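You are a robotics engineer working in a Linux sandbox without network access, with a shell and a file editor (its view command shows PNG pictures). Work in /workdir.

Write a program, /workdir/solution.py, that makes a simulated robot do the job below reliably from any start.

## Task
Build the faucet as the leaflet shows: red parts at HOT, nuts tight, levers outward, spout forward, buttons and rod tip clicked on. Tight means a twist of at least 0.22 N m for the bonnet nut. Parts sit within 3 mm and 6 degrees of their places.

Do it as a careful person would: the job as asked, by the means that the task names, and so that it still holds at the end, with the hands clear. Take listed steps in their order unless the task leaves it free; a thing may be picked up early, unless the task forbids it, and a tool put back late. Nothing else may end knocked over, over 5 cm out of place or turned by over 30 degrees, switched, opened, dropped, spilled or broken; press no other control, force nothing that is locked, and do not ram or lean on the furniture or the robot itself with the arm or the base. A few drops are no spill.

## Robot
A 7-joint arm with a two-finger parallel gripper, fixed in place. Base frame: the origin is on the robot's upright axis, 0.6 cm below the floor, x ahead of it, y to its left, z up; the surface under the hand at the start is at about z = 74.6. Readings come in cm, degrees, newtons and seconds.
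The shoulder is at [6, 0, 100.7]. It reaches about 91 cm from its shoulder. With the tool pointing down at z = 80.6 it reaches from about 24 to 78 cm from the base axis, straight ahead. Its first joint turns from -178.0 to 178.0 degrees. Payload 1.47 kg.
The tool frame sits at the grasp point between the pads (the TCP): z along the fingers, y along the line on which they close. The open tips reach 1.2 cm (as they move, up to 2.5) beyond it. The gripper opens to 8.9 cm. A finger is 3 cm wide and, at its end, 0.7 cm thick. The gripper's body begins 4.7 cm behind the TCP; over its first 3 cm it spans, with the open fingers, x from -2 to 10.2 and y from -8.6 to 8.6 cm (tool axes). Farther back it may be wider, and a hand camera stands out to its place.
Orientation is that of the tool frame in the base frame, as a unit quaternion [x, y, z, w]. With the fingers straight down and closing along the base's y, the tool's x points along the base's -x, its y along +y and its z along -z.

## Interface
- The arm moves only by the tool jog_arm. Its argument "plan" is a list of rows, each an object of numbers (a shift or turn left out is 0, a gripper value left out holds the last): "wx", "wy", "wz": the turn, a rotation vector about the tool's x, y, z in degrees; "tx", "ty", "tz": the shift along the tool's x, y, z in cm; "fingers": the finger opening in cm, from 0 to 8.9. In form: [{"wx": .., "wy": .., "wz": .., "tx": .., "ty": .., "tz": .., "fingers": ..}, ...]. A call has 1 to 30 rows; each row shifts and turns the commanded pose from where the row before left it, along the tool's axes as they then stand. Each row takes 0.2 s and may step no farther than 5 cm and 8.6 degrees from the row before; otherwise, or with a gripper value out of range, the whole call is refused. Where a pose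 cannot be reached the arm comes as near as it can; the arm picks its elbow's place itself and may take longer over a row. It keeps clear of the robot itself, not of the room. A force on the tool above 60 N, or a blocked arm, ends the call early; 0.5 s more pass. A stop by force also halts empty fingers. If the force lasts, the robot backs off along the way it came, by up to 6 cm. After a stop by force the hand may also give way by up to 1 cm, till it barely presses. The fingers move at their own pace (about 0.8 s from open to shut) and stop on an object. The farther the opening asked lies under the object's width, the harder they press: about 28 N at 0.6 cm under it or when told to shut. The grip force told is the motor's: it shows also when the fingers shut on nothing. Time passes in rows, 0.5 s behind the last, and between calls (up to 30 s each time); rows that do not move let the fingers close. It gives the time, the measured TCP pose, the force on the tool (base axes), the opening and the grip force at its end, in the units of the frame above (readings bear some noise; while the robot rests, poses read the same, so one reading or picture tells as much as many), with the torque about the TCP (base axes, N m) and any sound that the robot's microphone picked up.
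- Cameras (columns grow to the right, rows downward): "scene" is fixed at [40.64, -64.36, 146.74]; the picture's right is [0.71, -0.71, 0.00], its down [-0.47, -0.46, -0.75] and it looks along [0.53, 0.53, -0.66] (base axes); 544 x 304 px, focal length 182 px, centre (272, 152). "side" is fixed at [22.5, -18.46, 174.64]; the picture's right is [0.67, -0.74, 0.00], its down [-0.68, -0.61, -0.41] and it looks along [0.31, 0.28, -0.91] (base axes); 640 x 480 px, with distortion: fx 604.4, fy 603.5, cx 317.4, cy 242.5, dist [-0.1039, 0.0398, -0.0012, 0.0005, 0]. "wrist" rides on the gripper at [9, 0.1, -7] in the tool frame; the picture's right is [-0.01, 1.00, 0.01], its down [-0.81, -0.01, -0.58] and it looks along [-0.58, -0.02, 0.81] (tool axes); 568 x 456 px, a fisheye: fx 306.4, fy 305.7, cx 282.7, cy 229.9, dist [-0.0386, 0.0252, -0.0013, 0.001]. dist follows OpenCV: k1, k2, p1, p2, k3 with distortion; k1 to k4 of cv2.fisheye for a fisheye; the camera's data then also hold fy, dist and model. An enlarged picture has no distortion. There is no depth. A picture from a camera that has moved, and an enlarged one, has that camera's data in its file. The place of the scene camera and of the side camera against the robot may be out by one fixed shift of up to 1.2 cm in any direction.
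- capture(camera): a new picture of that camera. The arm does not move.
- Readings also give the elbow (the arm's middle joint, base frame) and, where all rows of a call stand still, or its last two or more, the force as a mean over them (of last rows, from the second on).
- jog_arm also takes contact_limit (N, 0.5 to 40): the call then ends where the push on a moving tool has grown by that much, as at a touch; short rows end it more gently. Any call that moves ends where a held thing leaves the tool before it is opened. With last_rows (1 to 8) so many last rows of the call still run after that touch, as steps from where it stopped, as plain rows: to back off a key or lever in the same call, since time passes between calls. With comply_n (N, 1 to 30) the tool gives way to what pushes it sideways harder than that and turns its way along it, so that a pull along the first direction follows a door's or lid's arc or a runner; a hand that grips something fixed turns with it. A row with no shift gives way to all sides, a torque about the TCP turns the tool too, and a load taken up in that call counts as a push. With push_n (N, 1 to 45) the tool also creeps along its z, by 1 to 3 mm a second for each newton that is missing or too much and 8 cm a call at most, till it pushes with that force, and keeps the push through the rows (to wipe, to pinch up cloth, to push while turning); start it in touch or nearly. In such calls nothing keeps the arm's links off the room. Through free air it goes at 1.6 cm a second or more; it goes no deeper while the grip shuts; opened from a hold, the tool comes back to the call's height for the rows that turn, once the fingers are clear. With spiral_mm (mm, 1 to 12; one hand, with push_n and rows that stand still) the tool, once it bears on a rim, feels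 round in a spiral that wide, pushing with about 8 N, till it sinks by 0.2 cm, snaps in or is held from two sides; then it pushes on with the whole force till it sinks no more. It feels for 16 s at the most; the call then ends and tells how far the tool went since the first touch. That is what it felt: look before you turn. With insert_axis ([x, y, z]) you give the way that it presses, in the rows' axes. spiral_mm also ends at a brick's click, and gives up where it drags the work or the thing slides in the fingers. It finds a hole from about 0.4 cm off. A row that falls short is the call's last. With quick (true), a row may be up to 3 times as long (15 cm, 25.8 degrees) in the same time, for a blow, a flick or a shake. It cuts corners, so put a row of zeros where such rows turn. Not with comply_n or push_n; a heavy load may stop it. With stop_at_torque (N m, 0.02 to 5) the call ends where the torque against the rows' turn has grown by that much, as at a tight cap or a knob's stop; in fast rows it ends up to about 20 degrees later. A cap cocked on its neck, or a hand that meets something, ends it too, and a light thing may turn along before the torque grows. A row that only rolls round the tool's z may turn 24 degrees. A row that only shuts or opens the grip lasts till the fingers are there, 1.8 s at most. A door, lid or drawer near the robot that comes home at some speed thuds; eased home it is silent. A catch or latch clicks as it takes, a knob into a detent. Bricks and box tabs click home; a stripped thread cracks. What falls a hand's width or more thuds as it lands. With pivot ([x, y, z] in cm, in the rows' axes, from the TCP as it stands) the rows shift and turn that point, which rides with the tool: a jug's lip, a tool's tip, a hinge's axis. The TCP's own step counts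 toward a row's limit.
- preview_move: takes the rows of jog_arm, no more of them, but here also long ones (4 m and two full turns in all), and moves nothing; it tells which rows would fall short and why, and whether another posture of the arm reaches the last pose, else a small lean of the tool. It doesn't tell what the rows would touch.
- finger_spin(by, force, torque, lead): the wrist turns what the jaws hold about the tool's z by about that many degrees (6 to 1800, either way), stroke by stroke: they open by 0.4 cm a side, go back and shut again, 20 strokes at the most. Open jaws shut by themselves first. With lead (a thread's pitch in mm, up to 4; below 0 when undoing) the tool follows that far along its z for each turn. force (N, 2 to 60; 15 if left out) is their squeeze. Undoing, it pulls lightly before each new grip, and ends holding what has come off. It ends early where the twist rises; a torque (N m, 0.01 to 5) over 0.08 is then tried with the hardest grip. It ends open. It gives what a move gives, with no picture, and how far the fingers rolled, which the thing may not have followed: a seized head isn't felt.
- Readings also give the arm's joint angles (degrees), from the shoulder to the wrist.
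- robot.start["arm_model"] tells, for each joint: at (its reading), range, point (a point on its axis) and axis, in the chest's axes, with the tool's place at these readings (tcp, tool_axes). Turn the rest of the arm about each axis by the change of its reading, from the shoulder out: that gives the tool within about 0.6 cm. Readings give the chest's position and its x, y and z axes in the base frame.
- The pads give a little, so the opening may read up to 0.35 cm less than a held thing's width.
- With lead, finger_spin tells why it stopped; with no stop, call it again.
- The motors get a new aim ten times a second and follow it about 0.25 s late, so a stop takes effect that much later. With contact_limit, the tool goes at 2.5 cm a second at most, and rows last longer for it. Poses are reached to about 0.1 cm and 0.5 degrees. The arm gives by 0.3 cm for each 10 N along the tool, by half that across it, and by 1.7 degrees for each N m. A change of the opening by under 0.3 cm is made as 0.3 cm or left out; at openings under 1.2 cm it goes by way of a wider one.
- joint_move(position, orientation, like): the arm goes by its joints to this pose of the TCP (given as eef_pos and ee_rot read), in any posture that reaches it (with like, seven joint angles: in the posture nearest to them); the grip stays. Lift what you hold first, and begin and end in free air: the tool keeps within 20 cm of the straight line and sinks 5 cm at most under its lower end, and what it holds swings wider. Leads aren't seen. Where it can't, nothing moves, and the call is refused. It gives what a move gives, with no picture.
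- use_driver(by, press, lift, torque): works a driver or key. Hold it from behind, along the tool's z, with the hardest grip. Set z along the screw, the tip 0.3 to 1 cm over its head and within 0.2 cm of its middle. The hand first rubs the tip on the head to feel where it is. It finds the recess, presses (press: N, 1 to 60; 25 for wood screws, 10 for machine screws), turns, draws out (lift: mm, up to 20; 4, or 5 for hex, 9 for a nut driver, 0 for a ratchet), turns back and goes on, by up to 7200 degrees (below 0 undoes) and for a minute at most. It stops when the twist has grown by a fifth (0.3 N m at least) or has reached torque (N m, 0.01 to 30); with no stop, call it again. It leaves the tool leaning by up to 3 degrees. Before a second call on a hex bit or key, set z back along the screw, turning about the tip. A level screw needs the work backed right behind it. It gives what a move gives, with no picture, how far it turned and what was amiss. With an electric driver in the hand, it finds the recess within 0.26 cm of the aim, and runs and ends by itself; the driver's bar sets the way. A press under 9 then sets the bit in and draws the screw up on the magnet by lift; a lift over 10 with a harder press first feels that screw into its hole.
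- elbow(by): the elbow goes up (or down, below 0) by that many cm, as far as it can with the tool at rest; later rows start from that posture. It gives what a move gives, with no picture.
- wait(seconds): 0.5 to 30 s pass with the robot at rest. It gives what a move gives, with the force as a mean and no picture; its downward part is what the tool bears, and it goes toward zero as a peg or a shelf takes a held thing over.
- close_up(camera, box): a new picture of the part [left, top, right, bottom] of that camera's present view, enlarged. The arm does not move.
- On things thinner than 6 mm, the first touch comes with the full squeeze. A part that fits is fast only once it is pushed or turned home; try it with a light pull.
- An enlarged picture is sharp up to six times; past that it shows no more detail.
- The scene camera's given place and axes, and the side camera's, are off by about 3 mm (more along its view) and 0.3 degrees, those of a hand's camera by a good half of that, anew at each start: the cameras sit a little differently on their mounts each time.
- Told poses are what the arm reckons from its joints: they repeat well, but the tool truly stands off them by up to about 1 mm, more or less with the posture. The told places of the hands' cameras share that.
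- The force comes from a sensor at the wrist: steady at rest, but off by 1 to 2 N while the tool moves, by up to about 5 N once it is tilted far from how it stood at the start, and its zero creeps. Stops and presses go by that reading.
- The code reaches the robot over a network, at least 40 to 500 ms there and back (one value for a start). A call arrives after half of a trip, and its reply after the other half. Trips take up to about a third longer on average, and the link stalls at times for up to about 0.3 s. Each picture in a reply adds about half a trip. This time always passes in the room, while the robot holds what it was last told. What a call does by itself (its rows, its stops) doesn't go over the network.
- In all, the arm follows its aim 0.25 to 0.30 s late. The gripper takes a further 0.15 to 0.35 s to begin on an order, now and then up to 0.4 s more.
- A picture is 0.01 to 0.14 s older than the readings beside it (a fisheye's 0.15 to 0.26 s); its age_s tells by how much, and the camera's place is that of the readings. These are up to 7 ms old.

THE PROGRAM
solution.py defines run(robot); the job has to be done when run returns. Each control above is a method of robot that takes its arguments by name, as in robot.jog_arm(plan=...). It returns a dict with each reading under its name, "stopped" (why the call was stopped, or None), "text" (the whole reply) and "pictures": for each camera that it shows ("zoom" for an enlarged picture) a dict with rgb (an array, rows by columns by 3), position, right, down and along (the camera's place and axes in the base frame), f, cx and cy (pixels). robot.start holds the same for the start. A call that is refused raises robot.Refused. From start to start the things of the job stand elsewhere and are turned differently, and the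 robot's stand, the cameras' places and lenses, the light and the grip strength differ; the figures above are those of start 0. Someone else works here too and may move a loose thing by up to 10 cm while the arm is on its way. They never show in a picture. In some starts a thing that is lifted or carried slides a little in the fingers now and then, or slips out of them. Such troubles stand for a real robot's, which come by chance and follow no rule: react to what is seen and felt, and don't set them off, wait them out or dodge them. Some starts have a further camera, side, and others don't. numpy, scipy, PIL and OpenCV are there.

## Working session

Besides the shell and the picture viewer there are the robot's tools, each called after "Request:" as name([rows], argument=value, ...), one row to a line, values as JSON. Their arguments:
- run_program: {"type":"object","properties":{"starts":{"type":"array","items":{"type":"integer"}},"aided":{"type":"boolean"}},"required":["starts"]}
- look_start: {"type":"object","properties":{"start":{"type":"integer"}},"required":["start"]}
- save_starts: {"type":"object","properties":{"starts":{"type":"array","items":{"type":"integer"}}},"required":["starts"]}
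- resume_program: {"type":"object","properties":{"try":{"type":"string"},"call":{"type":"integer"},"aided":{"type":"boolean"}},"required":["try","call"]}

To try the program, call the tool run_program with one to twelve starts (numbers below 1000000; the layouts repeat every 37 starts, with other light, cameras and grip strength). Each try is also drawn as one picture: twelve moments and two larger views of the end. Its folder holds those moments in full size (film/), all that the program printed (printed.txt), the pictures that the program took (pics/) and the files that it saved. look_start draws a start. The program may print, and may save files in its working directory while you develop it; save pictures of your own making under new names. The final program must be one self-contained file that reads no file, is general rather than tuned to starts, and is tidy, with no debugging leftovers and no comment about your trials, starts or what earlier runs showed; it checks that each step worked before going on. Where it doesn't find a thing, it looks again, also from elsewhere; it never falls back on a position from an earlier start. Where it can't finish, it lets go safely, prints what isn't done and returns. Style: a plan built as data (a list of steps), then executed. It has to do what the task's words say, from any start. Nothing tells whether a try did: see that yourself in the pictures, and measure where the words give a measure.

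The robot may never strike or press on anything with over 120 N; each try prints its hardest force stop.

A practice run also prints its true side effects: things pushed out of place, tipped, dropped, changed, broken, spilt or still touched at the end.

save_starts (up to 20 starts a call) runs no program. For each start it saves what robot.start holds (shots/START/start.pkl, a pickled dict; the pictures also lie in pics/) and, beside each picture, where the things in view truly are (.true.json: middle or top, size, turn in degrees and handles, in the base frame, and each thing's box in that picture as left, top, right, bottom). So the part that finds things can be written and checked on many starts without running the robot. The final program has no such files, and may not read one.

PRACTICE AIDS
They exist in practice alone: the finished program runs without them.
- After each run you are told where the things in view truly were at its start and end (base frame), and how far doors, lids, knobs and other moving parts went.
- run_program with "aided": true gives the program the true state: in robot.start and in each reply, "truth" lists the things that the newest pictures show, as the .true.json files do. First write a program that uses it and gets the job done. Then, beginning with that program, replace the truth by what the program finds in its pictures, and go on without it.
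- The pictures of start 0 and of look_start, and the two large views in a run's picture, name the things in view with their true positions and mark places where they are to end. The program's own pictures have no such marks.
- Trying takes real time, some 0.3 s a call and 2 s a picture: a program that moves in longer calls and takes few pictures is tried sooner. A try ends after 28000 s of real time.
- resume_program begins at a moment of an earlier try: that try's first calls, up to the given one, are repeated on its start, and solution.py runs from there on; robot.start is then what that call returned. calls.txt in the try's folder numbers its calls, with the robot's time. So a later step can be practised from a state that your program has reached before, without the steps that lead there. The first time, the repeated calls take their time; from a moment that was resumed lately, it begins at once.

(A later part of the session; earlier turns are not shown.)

```bash
cd /workdir && cmp solution.py dev/final_v1.txt && wc solution.py && cat final.sh && ls dev && ls | head -80
```

```text
  2208  13219 110588 solution.py
#!/bin/bash
# the final build: no traces
cd /workdir; out=${1:-solution.py}
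cat dev/[a-h]_*.py | grep -vE '^\s*trace\(.*\)$' > $out
python3 - $out <<'P'
import ast,sys,re,builtins
src=open(sys.argv[1]).read(); tree=ast.parse(src); lines=src.split('\n')
print(len(lines),'lines; long:',[i+1 for i,l in enumerate(lines) if len(l)>120],'trace' in src, 'trailing',[i+1 for i,l in enumerate(lines) if l!=l.rstrip()], 'blank3',len(re.findall(r'\n{4,}',src)))
words=re.findall(r'\w+',src)
from collections import Counter
C=Counter(words)
for n in ast.walk(tree):
    if isinstance(n,(ast.FunctionDef,ast.ClassDef)) and C[n.name]<2: print('unused',n.name)
    if isinstance(n,ast.Attribute) and isinstance(n.ctx,ast.Store) and not any(isinstance(m,ast.Attribute) and m.attr==n.attr and isinstance(m.ctx,ast.Load) for m in ast.walk(tree)): print('attr',n.attr)
    if isinstance(n,ast.FunctionDef):
        st={m.id for m in ast.walk(n) if isinstance(m,ast.Name) and isinstance(m.ctx,ast.Store)}|{a.arg for a in n.args.args}
        ld={m.id for m in ast.walk(n) if isinstance(m,ast.Name) and isinstance(m.ctx,ast.Load)}
        if st-ld-{'_','self'}: print('local',n.name,st-ld-{'_','self'})
st={m.id for m in ast.walk(tree) if isinstance(m,ast.Name) and isinstance(m.ctx,ast.Store)}|{m.arg for m in ast.walk(tree) if isinstance(m,ast.arg)}|{m.name for m in ast.walk(tree) if isinstance(m,(ast.FunctionDef,ast.ClassDef,ast.ExceptHandler))}|{(m.asname or m.name) for m in ast.walk(tree) if isinstance(m,ast.alias)}
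print('undefined',{m.id for m in ast.walk(tree) if isinstance(m,ast.Name)}-st-set(dir(builtins)),'once',[w for w in st if w and C[w]<2])
P
a_geom.py
b_model.py
c_view.py
d_arm.py
e_find.py
f_bench.py
final_v1.txt
g_grasp.py
h_job.py
x0.py
x1.py
x2.py
x3.py
x4.py
x5.py
x_survey.py
build.sh
dev
dv.py
ed.py
ev.sh
ev2.sh
final.sh
holds.py
ins.py
mont.py
pics
py
res.py
runs
scores.py
shots
solution.py
start0
tr.py
tv.py
```

```bash
cd /workdir && cat dev/f_bench.py
```

```text
# ---------------------------------------------------------------- the kinds of things

# frame: the tool's pose in the thing's frame; firm: whether it is good enough to fit the thing.
Grasp = namedtuple("Grasp", "frame width cost firm")


def both_ways(*values):
    return [sign * value for value in values for sign in (1, -1)]


def pinches(centre, depth, width, spins=(0,), leans=(0, *both_ways(15, 30, 45)), offsets=(0, *both_ways(0.6, 1.1)),
            cost=0.0, at=np.eye(4), firm=True):
    """Grasps that close across a thing's z axis, with the fingertips so deep past a centre."""
    return [Grasp(at @ pointing_down(centre, spin, lean) @ shift([offset, 0, depth - fingertip(width)]), width,
                  cost + abs(abs(lean) - abs(leans[0])) / 20 + 2 * offset ** 2, firm)
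            for spin in spins for lean in leans for offset in offsets]


def side_pinches(centre, depth, width, spins=(0,), firm=True):
    """Grasps for a thing that has fallen over."""
    leans = (*both_ways(90, 75, 60, 45, 105, 120, 135, 150), 180)
    return pinches(centre, depth, width, spins, leans, (0, *both_ways(0.6, 1.2)), 5.0, firm=firm)


class Kind:
    """A sort of thing: its shape, its telling colours and the least score that finds it.

    ups are the directions of its frame that point up as it is laid out, and falls those that may
    do so once it has fallen over. A lathed thing is the same all round its z axis.
    """

    def __init__(self, name, body, marks=(), least=0.0, grasps=(), count=1, lathed=True, ups=(Z,), falls=()):
        self.name, self.body, self.marks, self.least = name, body, marks, least
        self.grasps = sorted(filter(self.shuts_on, grasps), key=lambda grasp: grasp.cost)
        self.firm_grasps = [grasp for grasp in self.grasps if grasp.firm]
        self.count, self.lathed, self.ups, self.sides = count, lathed, unit(ups), unit([*ups, *falls])

    def shuts_on(self, grasp):
        """Whether no wider part of the thing keeps the fingers from the grasp."""
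        opening = grasp.width + 0.2
        return hand_gaps(moved(inverse(grasp.frame), self.body.skin[::3]), opening, opening).min() > 0

    def rests(self, up):
        """Its poses on a level surface with this side up, all round, with its middle over the origin."""
        tilt = turn(180 * X) if up[2] < -0.99 else swing(up, Z)
        skin = moved(tilt, self.body.skin)
        anchor = skin[length((skin - skin.mean(0))[:, :2]).argmin()]
        count = 1 if self.lathed and abs(up[2]) > 0.99 else int(np.clip(8 * self.body.radius, 16, 60))
        return [turn(360 * k / count * Z) @ shift([-anchor[0], -anchor[1], -skin[:, 2].min()]) @ tilt
                for k in range(count)]

    def alike(self, frame, step=15):
        """The poses in which it lies just as in this one."""
        return [frame @ turn(spin * Z) for spin in (range(0, 360, step) if self.lathed else [0])]

    def scores(self, views, frame, shifts, slack):
        """How well its edges and colours fit the views, for each of many shifts of a pose."""
        edges = scan(views, self.body, frame, shifts, slack)
        if self.body is ROD and abs(frame[2, 2]) < 0.9:
            # A strip of shadow looks like a lying rod, but runs on past its ends.
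            edges -= np.max([scan(views, ROD, frame @ shift(end * Z), shifts, slack) for end in both_ways(7.2)], 0)
        return edges * colour_match(views, self.marks, frame, shifts) ** 0.5


def hoop(radius, z):
    return circle(6) * radius + z * Z


PLATE_GRASPS = [grasp for y in (0, *both_ways(2.5, 5, 6.3)) for grasp in
                pinches([0.71, y, 1.0], 0.6, 5.8, (90, -90), (0, 10, -10), [0], abs(y) / 2)]
HANDLE_GRASPS = (pinches(3.0 * Z, 0.9, 4.3, (0, 180), offsets=[0])
                 + pinches(3.0 * Z, 0.9, 4.3, both_ways(35, 145), offsets=[0], cost=0.5)
                 + pinches([3.6, 0, 5.1], 0.7, 1.4, (0, 180), offsets=[0], cost=7, firm=False)
                 + side_pinches(2.15 * Z, 0.9, 4.3, both_ways(102, 78)))
SPOUT_GRASPS = (pinches(6.8 * Z, 0.65, 1.9, (90, -90), both_ways(52, 44, 60, 68), both_ways(0.8))
                + pinches(5.9 * Z, 0.65, 1.9, (90, -90), both_ways(90, 75, 105, 120, 135), (0, *both_ways(0.8)))
                + pinches([-4, 0, 11.16], 0.9, 1.9, (0, 180), [0], [0], firm=False))
for station in (25, 55, 85, 115, 145):
    on_bend = shift([-4, 0, 7.16]) @ turn(-station * Y)
    SPOUT_GRASPS += pinches(3.8 * X, 0.65, 2.3, (90, -90), both_ways(90), [0], station / 40, on_bend, station < 130)
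    SPOUT_GRASPS += pinches(3.95 * X, 0.5, 2.0, (90, -90), both_ways(62, 118, 48, 132), (1, -1), 3, on_bend, False)
CARTRIDGE_GRASPS = (pinches(2.6 * Z, 0.45, 1.46) + side_pinches(2.5 * Z, 0.55, 1.46) + side_pinches(2.4 * Z, 0.3, 1.46)
                    + pinches(1.8 * Z, 0.7, 2.3, cost=0.5, firm=False) + side_pinches(1.8 * Z, 0.5, 2.3, firm=False))
BUTTON_GRASPS = pinches(1.05 * Z, 0.3, 1.9) + side_pinches(1.15 * Z, 0.6, 1.9) + side_pinches(1.05 * Z, 0.3, 1.9)

KINDS = {kind.name: kind for kind in [
    Kind("block", BLOCK, [("warm", lattice(ticks(9, 4.5), (-2.2, 2.2), [1.2]))], 0.27, lathed=False),
    Kind("cover plate", PLATE, [], 0.3, PLATE_GRASPS, lathed=False),
    Kind("handle", HANDLE, [], 0.3, HANDLE_GRASPS, 2, lathed=False, falls=[(-0.21, 1, 0), (-0.21, -1, 0), -Z]),
    Kind("spout", SPOUT, [], 0.2, SPOUT_GRASPS, lathed=False, ups=[(0.035, 1, -0.06), (0.035, -1, -0.06)]),
    Kind("nut", NUT, [("brass", hoop(1.25, 1.5))], 0.25,
         pinches(0.9 * Z, 0.5, 3.36) + side_pinches(0.8 * Z, 0.5, 3.36), 2, falls=[X, -Z]),
    Kind("ring", RING, [("pale", hoop(1.4, 0.85))], 0.22,
         pinches(0.5 * Z, 0.3, 3.32) + side_pinches(0.45 * Z, 0.5, 3.32), falls=[X]),
    *[Kind(f"{colour} cartridge", CARTRIDGE, [(colour, hoop(0.8, 1.9)), ("brass", hoop(0.1, 4.7))], 0.16,
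           CARTRIDGE_GRASPS, falls=[X + 0.27 * Z, X - 0.27 * Z]) for colour in ("red", "blue")],
    *[Kind(f"{colour} button", BUTTON, [(colour, hoop(0.45, 1.3))], 0.25, BUTTON_GRASPS, falls=[X, -Z])
      for colour in ("red", "blue")],
    Kind("seat", SEAT, [("dark", hoop(0.35, 1.1))], 0.3,
         pinches(1.05 * Z, 0.3, 1.5) + side_pinches(1.05 * Z, 0.5, 1.5), 2, falls=[X]),
    Kind("rod tip", ROD_TIP, [("steel", hoop(0.25, 1.7))], 0.22,
         pinches(0.9 * Z, 0.5, 1.6) + side_pinches(0.8 * Z, 0.5, 1.6) + side_pinches(0.4 * Z, 0.25, 1.6),
         falls=[X, -Z]),
    Kind("rod", ROD, [("steel", hoop(0.1, 7.1))], 0.24,
         pinches(6.4 * Z, 0.7, 0.6) + side_pinches(6.4 * Z, 0.21, 0.6), falls=[X]),
]}
# Large things are looked for first; the kinds of one group may be taken for each other.
RIVALS = [list(KINDS.values())[a:b] for a, b in ((0, 1), (1, 2), (2, 3), (3, 4), (4, 10), (10, 13))]


class Thing:
    def __init__(self, kind, frame):
        self.kind, self.frame, self.score = kind, frame, 0.0

    @property
    def skin(self):
        return moved(self.frame, self.kind.body.skin)

    @property
    def middle(self):
        return moved(self.frame, self.kind.body.middle)

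    @property
    def side(self):
        """Which of its kind's sides is up."""
        x, y, z = self.frame[2, :3]
        return np.argmax(self.kind.sides @ ([np.hypot(x, y), 0, z] if self.kind.lathed else [x, y, z]))

    @property
    def fallen(self):
        return self.side >= len(self.kind.ups)

    @property
    def play(self):
        """Whether it may lie a little tilted, and whether its turn about the upright shows."""
        body = self.kind.body
        if abs(self.frame[2, 2]) < 0.9:
            return body in (CARTRIDGE, HANDLE, SPOUT), True
        return body is PLATE or body is ROD and self.frame[2, 2] < 0.9999, not self.kind.lathed

    def matches(self, other):
        """Whether the other one is this thing, lying as it does."""
        return (self.kind is other.kind and length(self.middle - other.middle) < 0.7
                and self.frame[:3, 2] @ other.frame[:3, 2] > 0.9)

    def cover(self, views):
        """Keeps other things from being found in or behind this one."""
        x, y, z = np.abs(self.kind.body.skin.T)
        points = self.skin[(x > 9.9) | (y > 2.9) | (z > 1.3)] if self.kind.body is BLOCK else self.skin
        for view in views:
            view.cover(points, max(0.25, self.kind.body.gap))

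    def settle(self, views):
        """Moves the pose of this resting thing to where it best fits the views."""
        body, middle = self.kind.body, self.middle
        views = facing(views, middle)
        if body is ROD and not self.fallen:
            leans = square(8, 2)
            frames = [shift(middle) @ turn(lean) @ shift(-ROD.middle) for lean in leans]
            self.frame = best_fit(views, ROD, frames, square(0.4, 0.1), 0.08, handicaps=0.06 * leans.any(1)[:, None])
        frame, (tilt, swivel) = self.frame, np.multiply(self.play, [4.0, 15 / body.radius])
        shifts = lattice(ticks(0.45, 0.15), ticks(0.45, 0.15), ticks(0.1 * tilt, 0.4))
        for step in [swivel * Z] + ([tilt * X, tilt * Y, swivel * Z] if tilt else []):
            frames = [nudged(frame, np.r_[0, 0, 0, k * step], middle) for k in ticks(2 * step.any(), 1)]
            frame = best_fit(views, body, frames, shifts, 0.15)
        if body is HANDLE and not tilt:
            frame = best_fit(views, body, [frame @ turn(yaw * Z) for yaw in range(0, 360, 4)], square(0.15, 0.15), 0.15)
        spread = [0.3, 0.3, 0.03 + 0.1 * tilt, tilt, tilt, swivel]
        self.frame, _ = refine(views, body, frame, spread, 0.15 + 0.03 * tilt)
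        return self

    def rate(self, views):
        self.score = self.kind.scores(facing(views, self.middle), self.frame, np.zeros((1, 3)), 0.1)[0]
        return self.score


def facing(views, point, most=4):
    """The views that show a point best."""
    showing = [view for view in views if view.frames(point, -view.scale(point))]
    return sorted(showing, key=lambda view: np.abs(view.pixels(point) / view.size - 0.5).max())[:most]


# ---------------------------------------------------------------- the table

class Bench:
    """What is known of the table and of the things on it."""

    CELL, HALF = 0.4, 76.0

    def __init__(self, faucet):
        self.faucet, self.level = faucet, faucet[2, 3] - DECK
        steps = ticks(self.HALF, self.CELL)
        self.cells = (lattice(steps, steps, [-DECK]) + faucet[:3, 3]).reshape(len(steps), -1, 3)
        self.posts = Thing(Kind("posts", POSTS, lathed=False), faucet)
        self.fixed, self.loose = [Thing(Kind("stone", STONE), faucet), self.posts], []
        self.table = None
        self.last_seen = {}     # for each kind, where a thing of it went missing
        self.upset = {kind for kind in KINDS.values() if kind.body is CARTRIDGE}    # may have fallen over
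        self.doubted = []       # the things that the fingers did not find where they seemed to be
        self.balked = []        # the tool poses in which taking hold went wrong
        self.rod_way = Z        # where the rod's top is taken to point; its two ends look alike

    def index(self, points):
        steps = np.rint((points[..., :2] - self.cells[0, 0, :2]) / self.CELL).astype(int).clip(0, len(self.cells) - 1)
        return steps[..., 0], steps[..., 1]

    def depth_in(self, region):
        """How far each cell lies inside a region."""
        return self.CELL * cv2.distanceTransform(np.uint8(region), cv2.DIST_L2, 5)

    def around(self, point, radius):
        return length((self.cells - point)[..., :2]) < radius

    def pieces(self, region, neck, touching=None):
        """A region's largest piece, or else all that touch another region, without what is narrower than the neck."""
        _, labels = cv2.connectedComponents(np.uint8(self.depth_in(region) > neck / 2))
        kept = 1 + np.bincount(labels.ravel(), minlength=2)[1:].argmax() if touching is None else labels[touching]
        return self.depth_in(~np.isin(labels, kept) | (labels == 0)) <= neck / 2

    def heights(self):
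        """For each cell, how high over the table the things there stand."""
        points = np.vstack([thing.skin for thing in self.fixed + self.loose])
        grid = np.zeros(self.cells.shape[:2], np.float32)
        np.maximum.at(grid, self.index(points), points[:, 2] - self.level)
        return grid

    def all_of(self, kind):
        return [thing for thing in self.loose if thing.kind is kind]

    def missing(self, kind):
        return sum(thing.kind is kind for thing in self.fixed + self.loose) < kind.count

    def chart(self, views):
        """Finds the free part of the table top, and the leaflet, by the table's colour."""
        near = moved(self.faucet, circle(60) * 17 - DECK * Z)
        colour = np.median(np.vstack([v.sample(v.chroma, near)[v.shows(near)] for v in views]), 0)
        alike = 0.035 + 0.25 * length(colour)
        bare = np.any([v.sample(length(v.chroma - colour) < alike, self.cells) for v in views], 0)
        local = moved(inverse(self.faucet), self.cells)
        bare = self.pieces(cv2.medianBlur(np.uint8(bare), 5), 5, (np.abs(local[..., :2]) < [16, 45]).all(-1))
        seen = np.any([v.frames(self.cells) for v in views], 0)
        hull = cv2.convexHull(cv2.findNonZero(np.uint8(bare)))
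        self.table = cv2.fillConvexPoly(np.zeros(bare.shape, np.uint8), hull, 1) > 0
        sheet = self.pieces(self.table & seen & ~bare & (local[..., 0] > 14), 11)
        if sheet.sum() * self.CELL ** 2 > 150:
            self.add_leaflet(local[(self.depth_in(~sheet) < 4) & ~bare & (self.depth_in(~bare) < 0.7)])

    def add_leaflet(self, border):
        """Stands the leaflet on the straight front edge among these points of the faucet's frame."""
        def edge_at(yaw):
            points = moved(turn(-yaw * Z), border)
            beside = np.abs(points[:, :1] - points[:, 0]) < 0.45
            return points[beside[beside.sum(1).argmax()]]

        yaw = max(ticks(30, 0.5), key=lambda angle: len(edge_at(angle)))
        low, high = edge_at(yaw).min(0), edge_at(yaw).max(0)
        frame = self.faucet @ turn(yaw * Z) @ shift([low[0], (low[1] + high[1]) / 2, -DECK])
        self.fixed.append(Thing(Kind("leaflet", leaflet_body(high[1] - low[1])), frame))
        behind, aside, _ = np.moveaxis(moved(inverse(frame), self.cells), -1, 0)
        self.table &= (behind < 0) | (np.abs(aside) - (high[1] - low[1]) / 2 > 0.4 * behind)

    def grounded(self, points):
        """The points, set down on the table, the block, the deck or the cover plate."""
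        points = np.column_stack([points[:, :2], np.full(len(points), self.level)])
        for thing in self.fixed + self.loose:
            if thing.kind.body in (STONE, BLOCK, PLATE):
                slab, frame = thing.kind.body.solids[0]
                points[slab.contains(moved(inverse(thing.frame @ frame), points + 0.5 * Z)), 2] += slab.height
        return points

    def busy(self, views, region):
        """The cells of a region over which, at some height, the views agree in showing edges."""
        layers = self.cells[region] + np.array([0.8, 2.4, 4.0, 5.5])[:, None, None] * Z
        shown, edgy = 0, 0
        for view in views:
            seen = view.uncovered(layers)
            near = view.sample(view.from_edges, layers) * view.depth(layers) < 1.1 * view.f
            shown, edgy = shown + seen, edgy + (seen & near)
        grid = np.zeros(region.shape, bool)
        grid[region] = ((edgy > 0) & (edgy >= 0.75 * shown)).any(0)
        return grid

    def guesses(self, views, kind, up, busy, region):
        """The likeliest poses in a region of a kind with one side up."""
        body, scored = kind.body, []
        stride = 2 if body.radius > 4 else 1
        spots = self.grounded(self.cells[::stride, ::stride][(busy & region)[::stride, ::stride]])
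        for rest in (rest for rest in kind.rests(up) if body is not ROD or rest[:3, 2] @ self.rod_way > -0.2):
            footprint = moved(rest, body.skin[::len(body.skin) // 24])
            shifts = spots[busy[self.index(spots[:, None] + footprint)].mean(1) > 0.85]
            patches = np.round(shifts[:, :2] / 8) @ [1, 1000]
            for patch in np.unique(patches):
                group = shifts[patches == patch]
                centre = group.mean(0)
                slack = 0.55 * stride * self.CELL
                scores = kind.scores(facing(views, centre), shift(centre) @ rest, group - centre, slack)
                scored += [(scores[k], shift(group[k]) @ rest)
                           for k in np.flatnonzero(scores > max(0.17, 0.6 * scores.max()))]
        kept, most = [], 8 if body is ROD else kind.count + 2
        for _, frame in sorted(scored, key=lambda guess: -guess[0]):
            gaps = (length((frame - other)[:3, 3]) if body is HANDLE else body.apart(frame, other) for other in kept)
            if len(kept) < most and all(gap > 1.5 for gap in gaps):
                kept.append(frame)
        return kept

    def credible(self, views, thing):
        """Whether a thing could lie so, and fits the views well enough."""
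        skin, doubts = thing.skin[::5], sum(map(thing.matches, self.doubted))
        buried = np.mean(skin[:, 2] < self.grounded(skin)[:, 2] - 0.45)
        return buried < 0.15 and thing.rate(views) > thing.kind.least * max(1, (doubts + 1) / 2)

    def accept(self, views, things):
        """Takes those of these rival things as found that fit the views best."""
        while True:
            things = [thing for thing in things if self.missing(thing.kind) and self.credible(views, thing)]
            if not things:
                return
            things.sort(key=lambda thing: thing.score)
            self.loose.append(things.pop())
            self.loose[-1].cover(views)

    def update(self, views, region):
        """Checks the known things of a region against new views, and looks there for the missing ones."""
        self.rod_way = next((t.frame[:3, 2] for t in self.loose if t.kind.body is ROD), self.rod_way)
        due = [t for t in self.loose if region[self.index(t.middle)]
               and max(view.shows(t.skin[::9]).mean() for view in views) > 0.7]
        self.loose = [thing for thing in self.loose if thing not in due]
        for thing in self.fixed + self.loose:
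            thing.cover(views)
        inner, busy = region & (self.depth_in(self.table) > 0.8), self.table & (self.depth_in(~region) < 11)
        for rivals in RIVALS:
            wanted = [kind for kind in rivals if self.missing(kind)]
            if wanted:
                busy = self.busy(views, busy)
                found = [Thing(kind, frame) for kind in wanted
                         for up in (kind.sides if kind in self.upset else kind.ups)
                         for frame in self.guesses(views, kind, up, busy, inner)]
                self.accept(views, [t.settle(views) for t in found + due if t.kind in wanted])
        self.last_seen.update({thing.kind: thing.middle for thing in due if thing not in self.loose})
```

```bash
cd /workdir && cat dev/g_grasp.py
```

```text
# ---------------------------------------------------------------- choosing a grasp

Stance = namedtuple("Stance", "cost frame opening blockers")
Move = namedtuple("Move", "cost grasp start goal")
NO_STANCE = Stance(np.inf, None, 0.0, [])
APPROACH = 4.5


class Surroundings:
    """What the hand and a thing that it holds may run into. Loose parts can be cleared away, unless kept."""

    TOUCH, ROOMY, BLOCKER = 0.1, 0.7, 12.0

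    def __init__(self, linkage, bench, thing, kept=()):
        self.linkage, self.level, self.balked, self.body = linkage, bench.level, bench.balked, thing.kind.body
        self.things = [other for other in bench.fixed + bench.loose if other is not thing]
        self.movable = np.array([t in bench.loose and t not in kept and bool(t.kind.grasps) for t in self.things])
        clouds = [self.shaft(other) for other in self.things]
        self.points = np.vstack(clouds)
        self.owners = np.repeat(np.arange(len(clouds)), [len(cloud) for cloud in clouds])
        self._stances = {}

    def shaft(self, thing):
        """Points on a thing and under its overhangs."""
        skin = thing.skin
        if thing.kind.body not in (SPOUT, HANDLE):
            return skin
        under = np.vstack([skin[k::7] - k * Z for k in range(1, 9)])
        return np.vstack([skin, under[under[:, 2] > self.level]])

    def above(self, frame):
        """Which of the movable things overhang the thing in this pose."""
        middle = moved(frame, self.body.middle)
        near = self.movable[self.owners] & (self.points[:, 2] > middle[2])
        apart, _ = cKDTree(moved(frame, self.body.skin)[:, :2]).query(self.points[near, :2], distance_upper_bound=0.18)
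        return np.bincount(self.owners[near][np.isfinite(apart)], minlength=len(self.things)) > 3

    def stance(self, frame, grasp):
        """What it costs to have the hand in this grasp on the thing in this pose."""
        tool = frame @ grasp.frame
        heights = moved(tool, box_corners(hand_boxes(grasp.width)))[:, 2] - self.level
        headroom = heights[8 * FINGER_BOXES:].min()
        if heights.min() < min(0.19, grasp.width / 8) or headroom < 1.2:
            return NO_STANCE
        points = moved(inverse(tool), self.points)
        x, y, z = points.T
        near = (z < 3.3) & (np.abs(y) < 10) & (np.abs(x) < np.where(z < -1, 14, 2.3))
        points, owners, own = points[near], self.owners[near], moved(inverse(grasp.frame), self.body.skin[::3])
        best = NO_STANCE
        for play in (0.25, 0.5, 0.8):
            opening = grasp.width + 2 * play
            gaps = np.full(len(self.things), self.ROOMY)
            np.minimum.at(gaps, owners, hand_gaps(points, opening, grasp.width))
            cleared = self.movable & (gaps < self.TOUCH)
            if gaps[~cleared].min() < self.TOUCH:
                break
            least = min(gaps[~cleared].min(), hand_gaps(own, opening, opening).min())
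            cost = 4 * ramp(least, self.ROOMY, self.TOUCH) ** 2 + self.BLOCKER * cleared.sum() + 0.8 - play
            if least >= self.TOUCH and cost < best.cost:
                best = Stance(cost, frame, opening, [self.things[k] for k in np.flatnonzero(cleared)])
        angles = None if best is NO_STANCE else self.linkage.solve(tool)
        on_the_way = (shift(3.5 * Z) @ tool, tool @ shift(-(APPROACH + 1) * Z))
        if angles is None or any(self.linkage.solve(passed) is None for passed in on_the_way):
            return NO_STANCE
        balks = sum(length((tool - other)[:3, 3]) < 2 and length(turn_of(inverse(other) @ tool)) < 25
                    for other in self.balked)
        awkward = (angles[6] / 200) ** 2 + 8 * ramp(angles[0], 97, 115) + 6 * abs(tool[2, 1])
        return best._replace(cost=best.cost + awkward + 5 * ramp(headroom, 4, 1.2) + balks ** 2)

    def best_stance(self, frames, grasp):
        key = np.array([*frames, grasp.frame]).tobytes()
        if key not in self._stances:
            self._stances[key] = min((self.stance(frame, grasp) for frame in frames), key=lambda stance: stance.cost)
        return self._stances[key]

    def best_move(self, grasps, starts, goals):
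        """The cheapest way to take the thing from one of the starts to one of the goals, or None."""
        best = Move(np.inf, None, None, None)
        for grasp in grasps:
            if grasp.cost + 1.5 > best.cost:
                break
            start = self.best_stance(starts, grasp)
            if grasp.cost + start.cost < best.cost:
                goal = self.best_stance(goals, grasp)
                if grasp.cost + goal.cost + start.cost < best.cost:
                    best = Move(grasp.cost + goal.cost + start.cost, grasp, start, goal)
        return best if best.grasp else None

    def blockers(self, move):
        """The things that have to be cleared away for a move."""
        overhanging = np.flatnonzero(self.above(move.start.frame) | self.above(move.goal.frame))
        return [self.things[k] for k in overhanging] + move.start.blockers + move.goal.blockers
```

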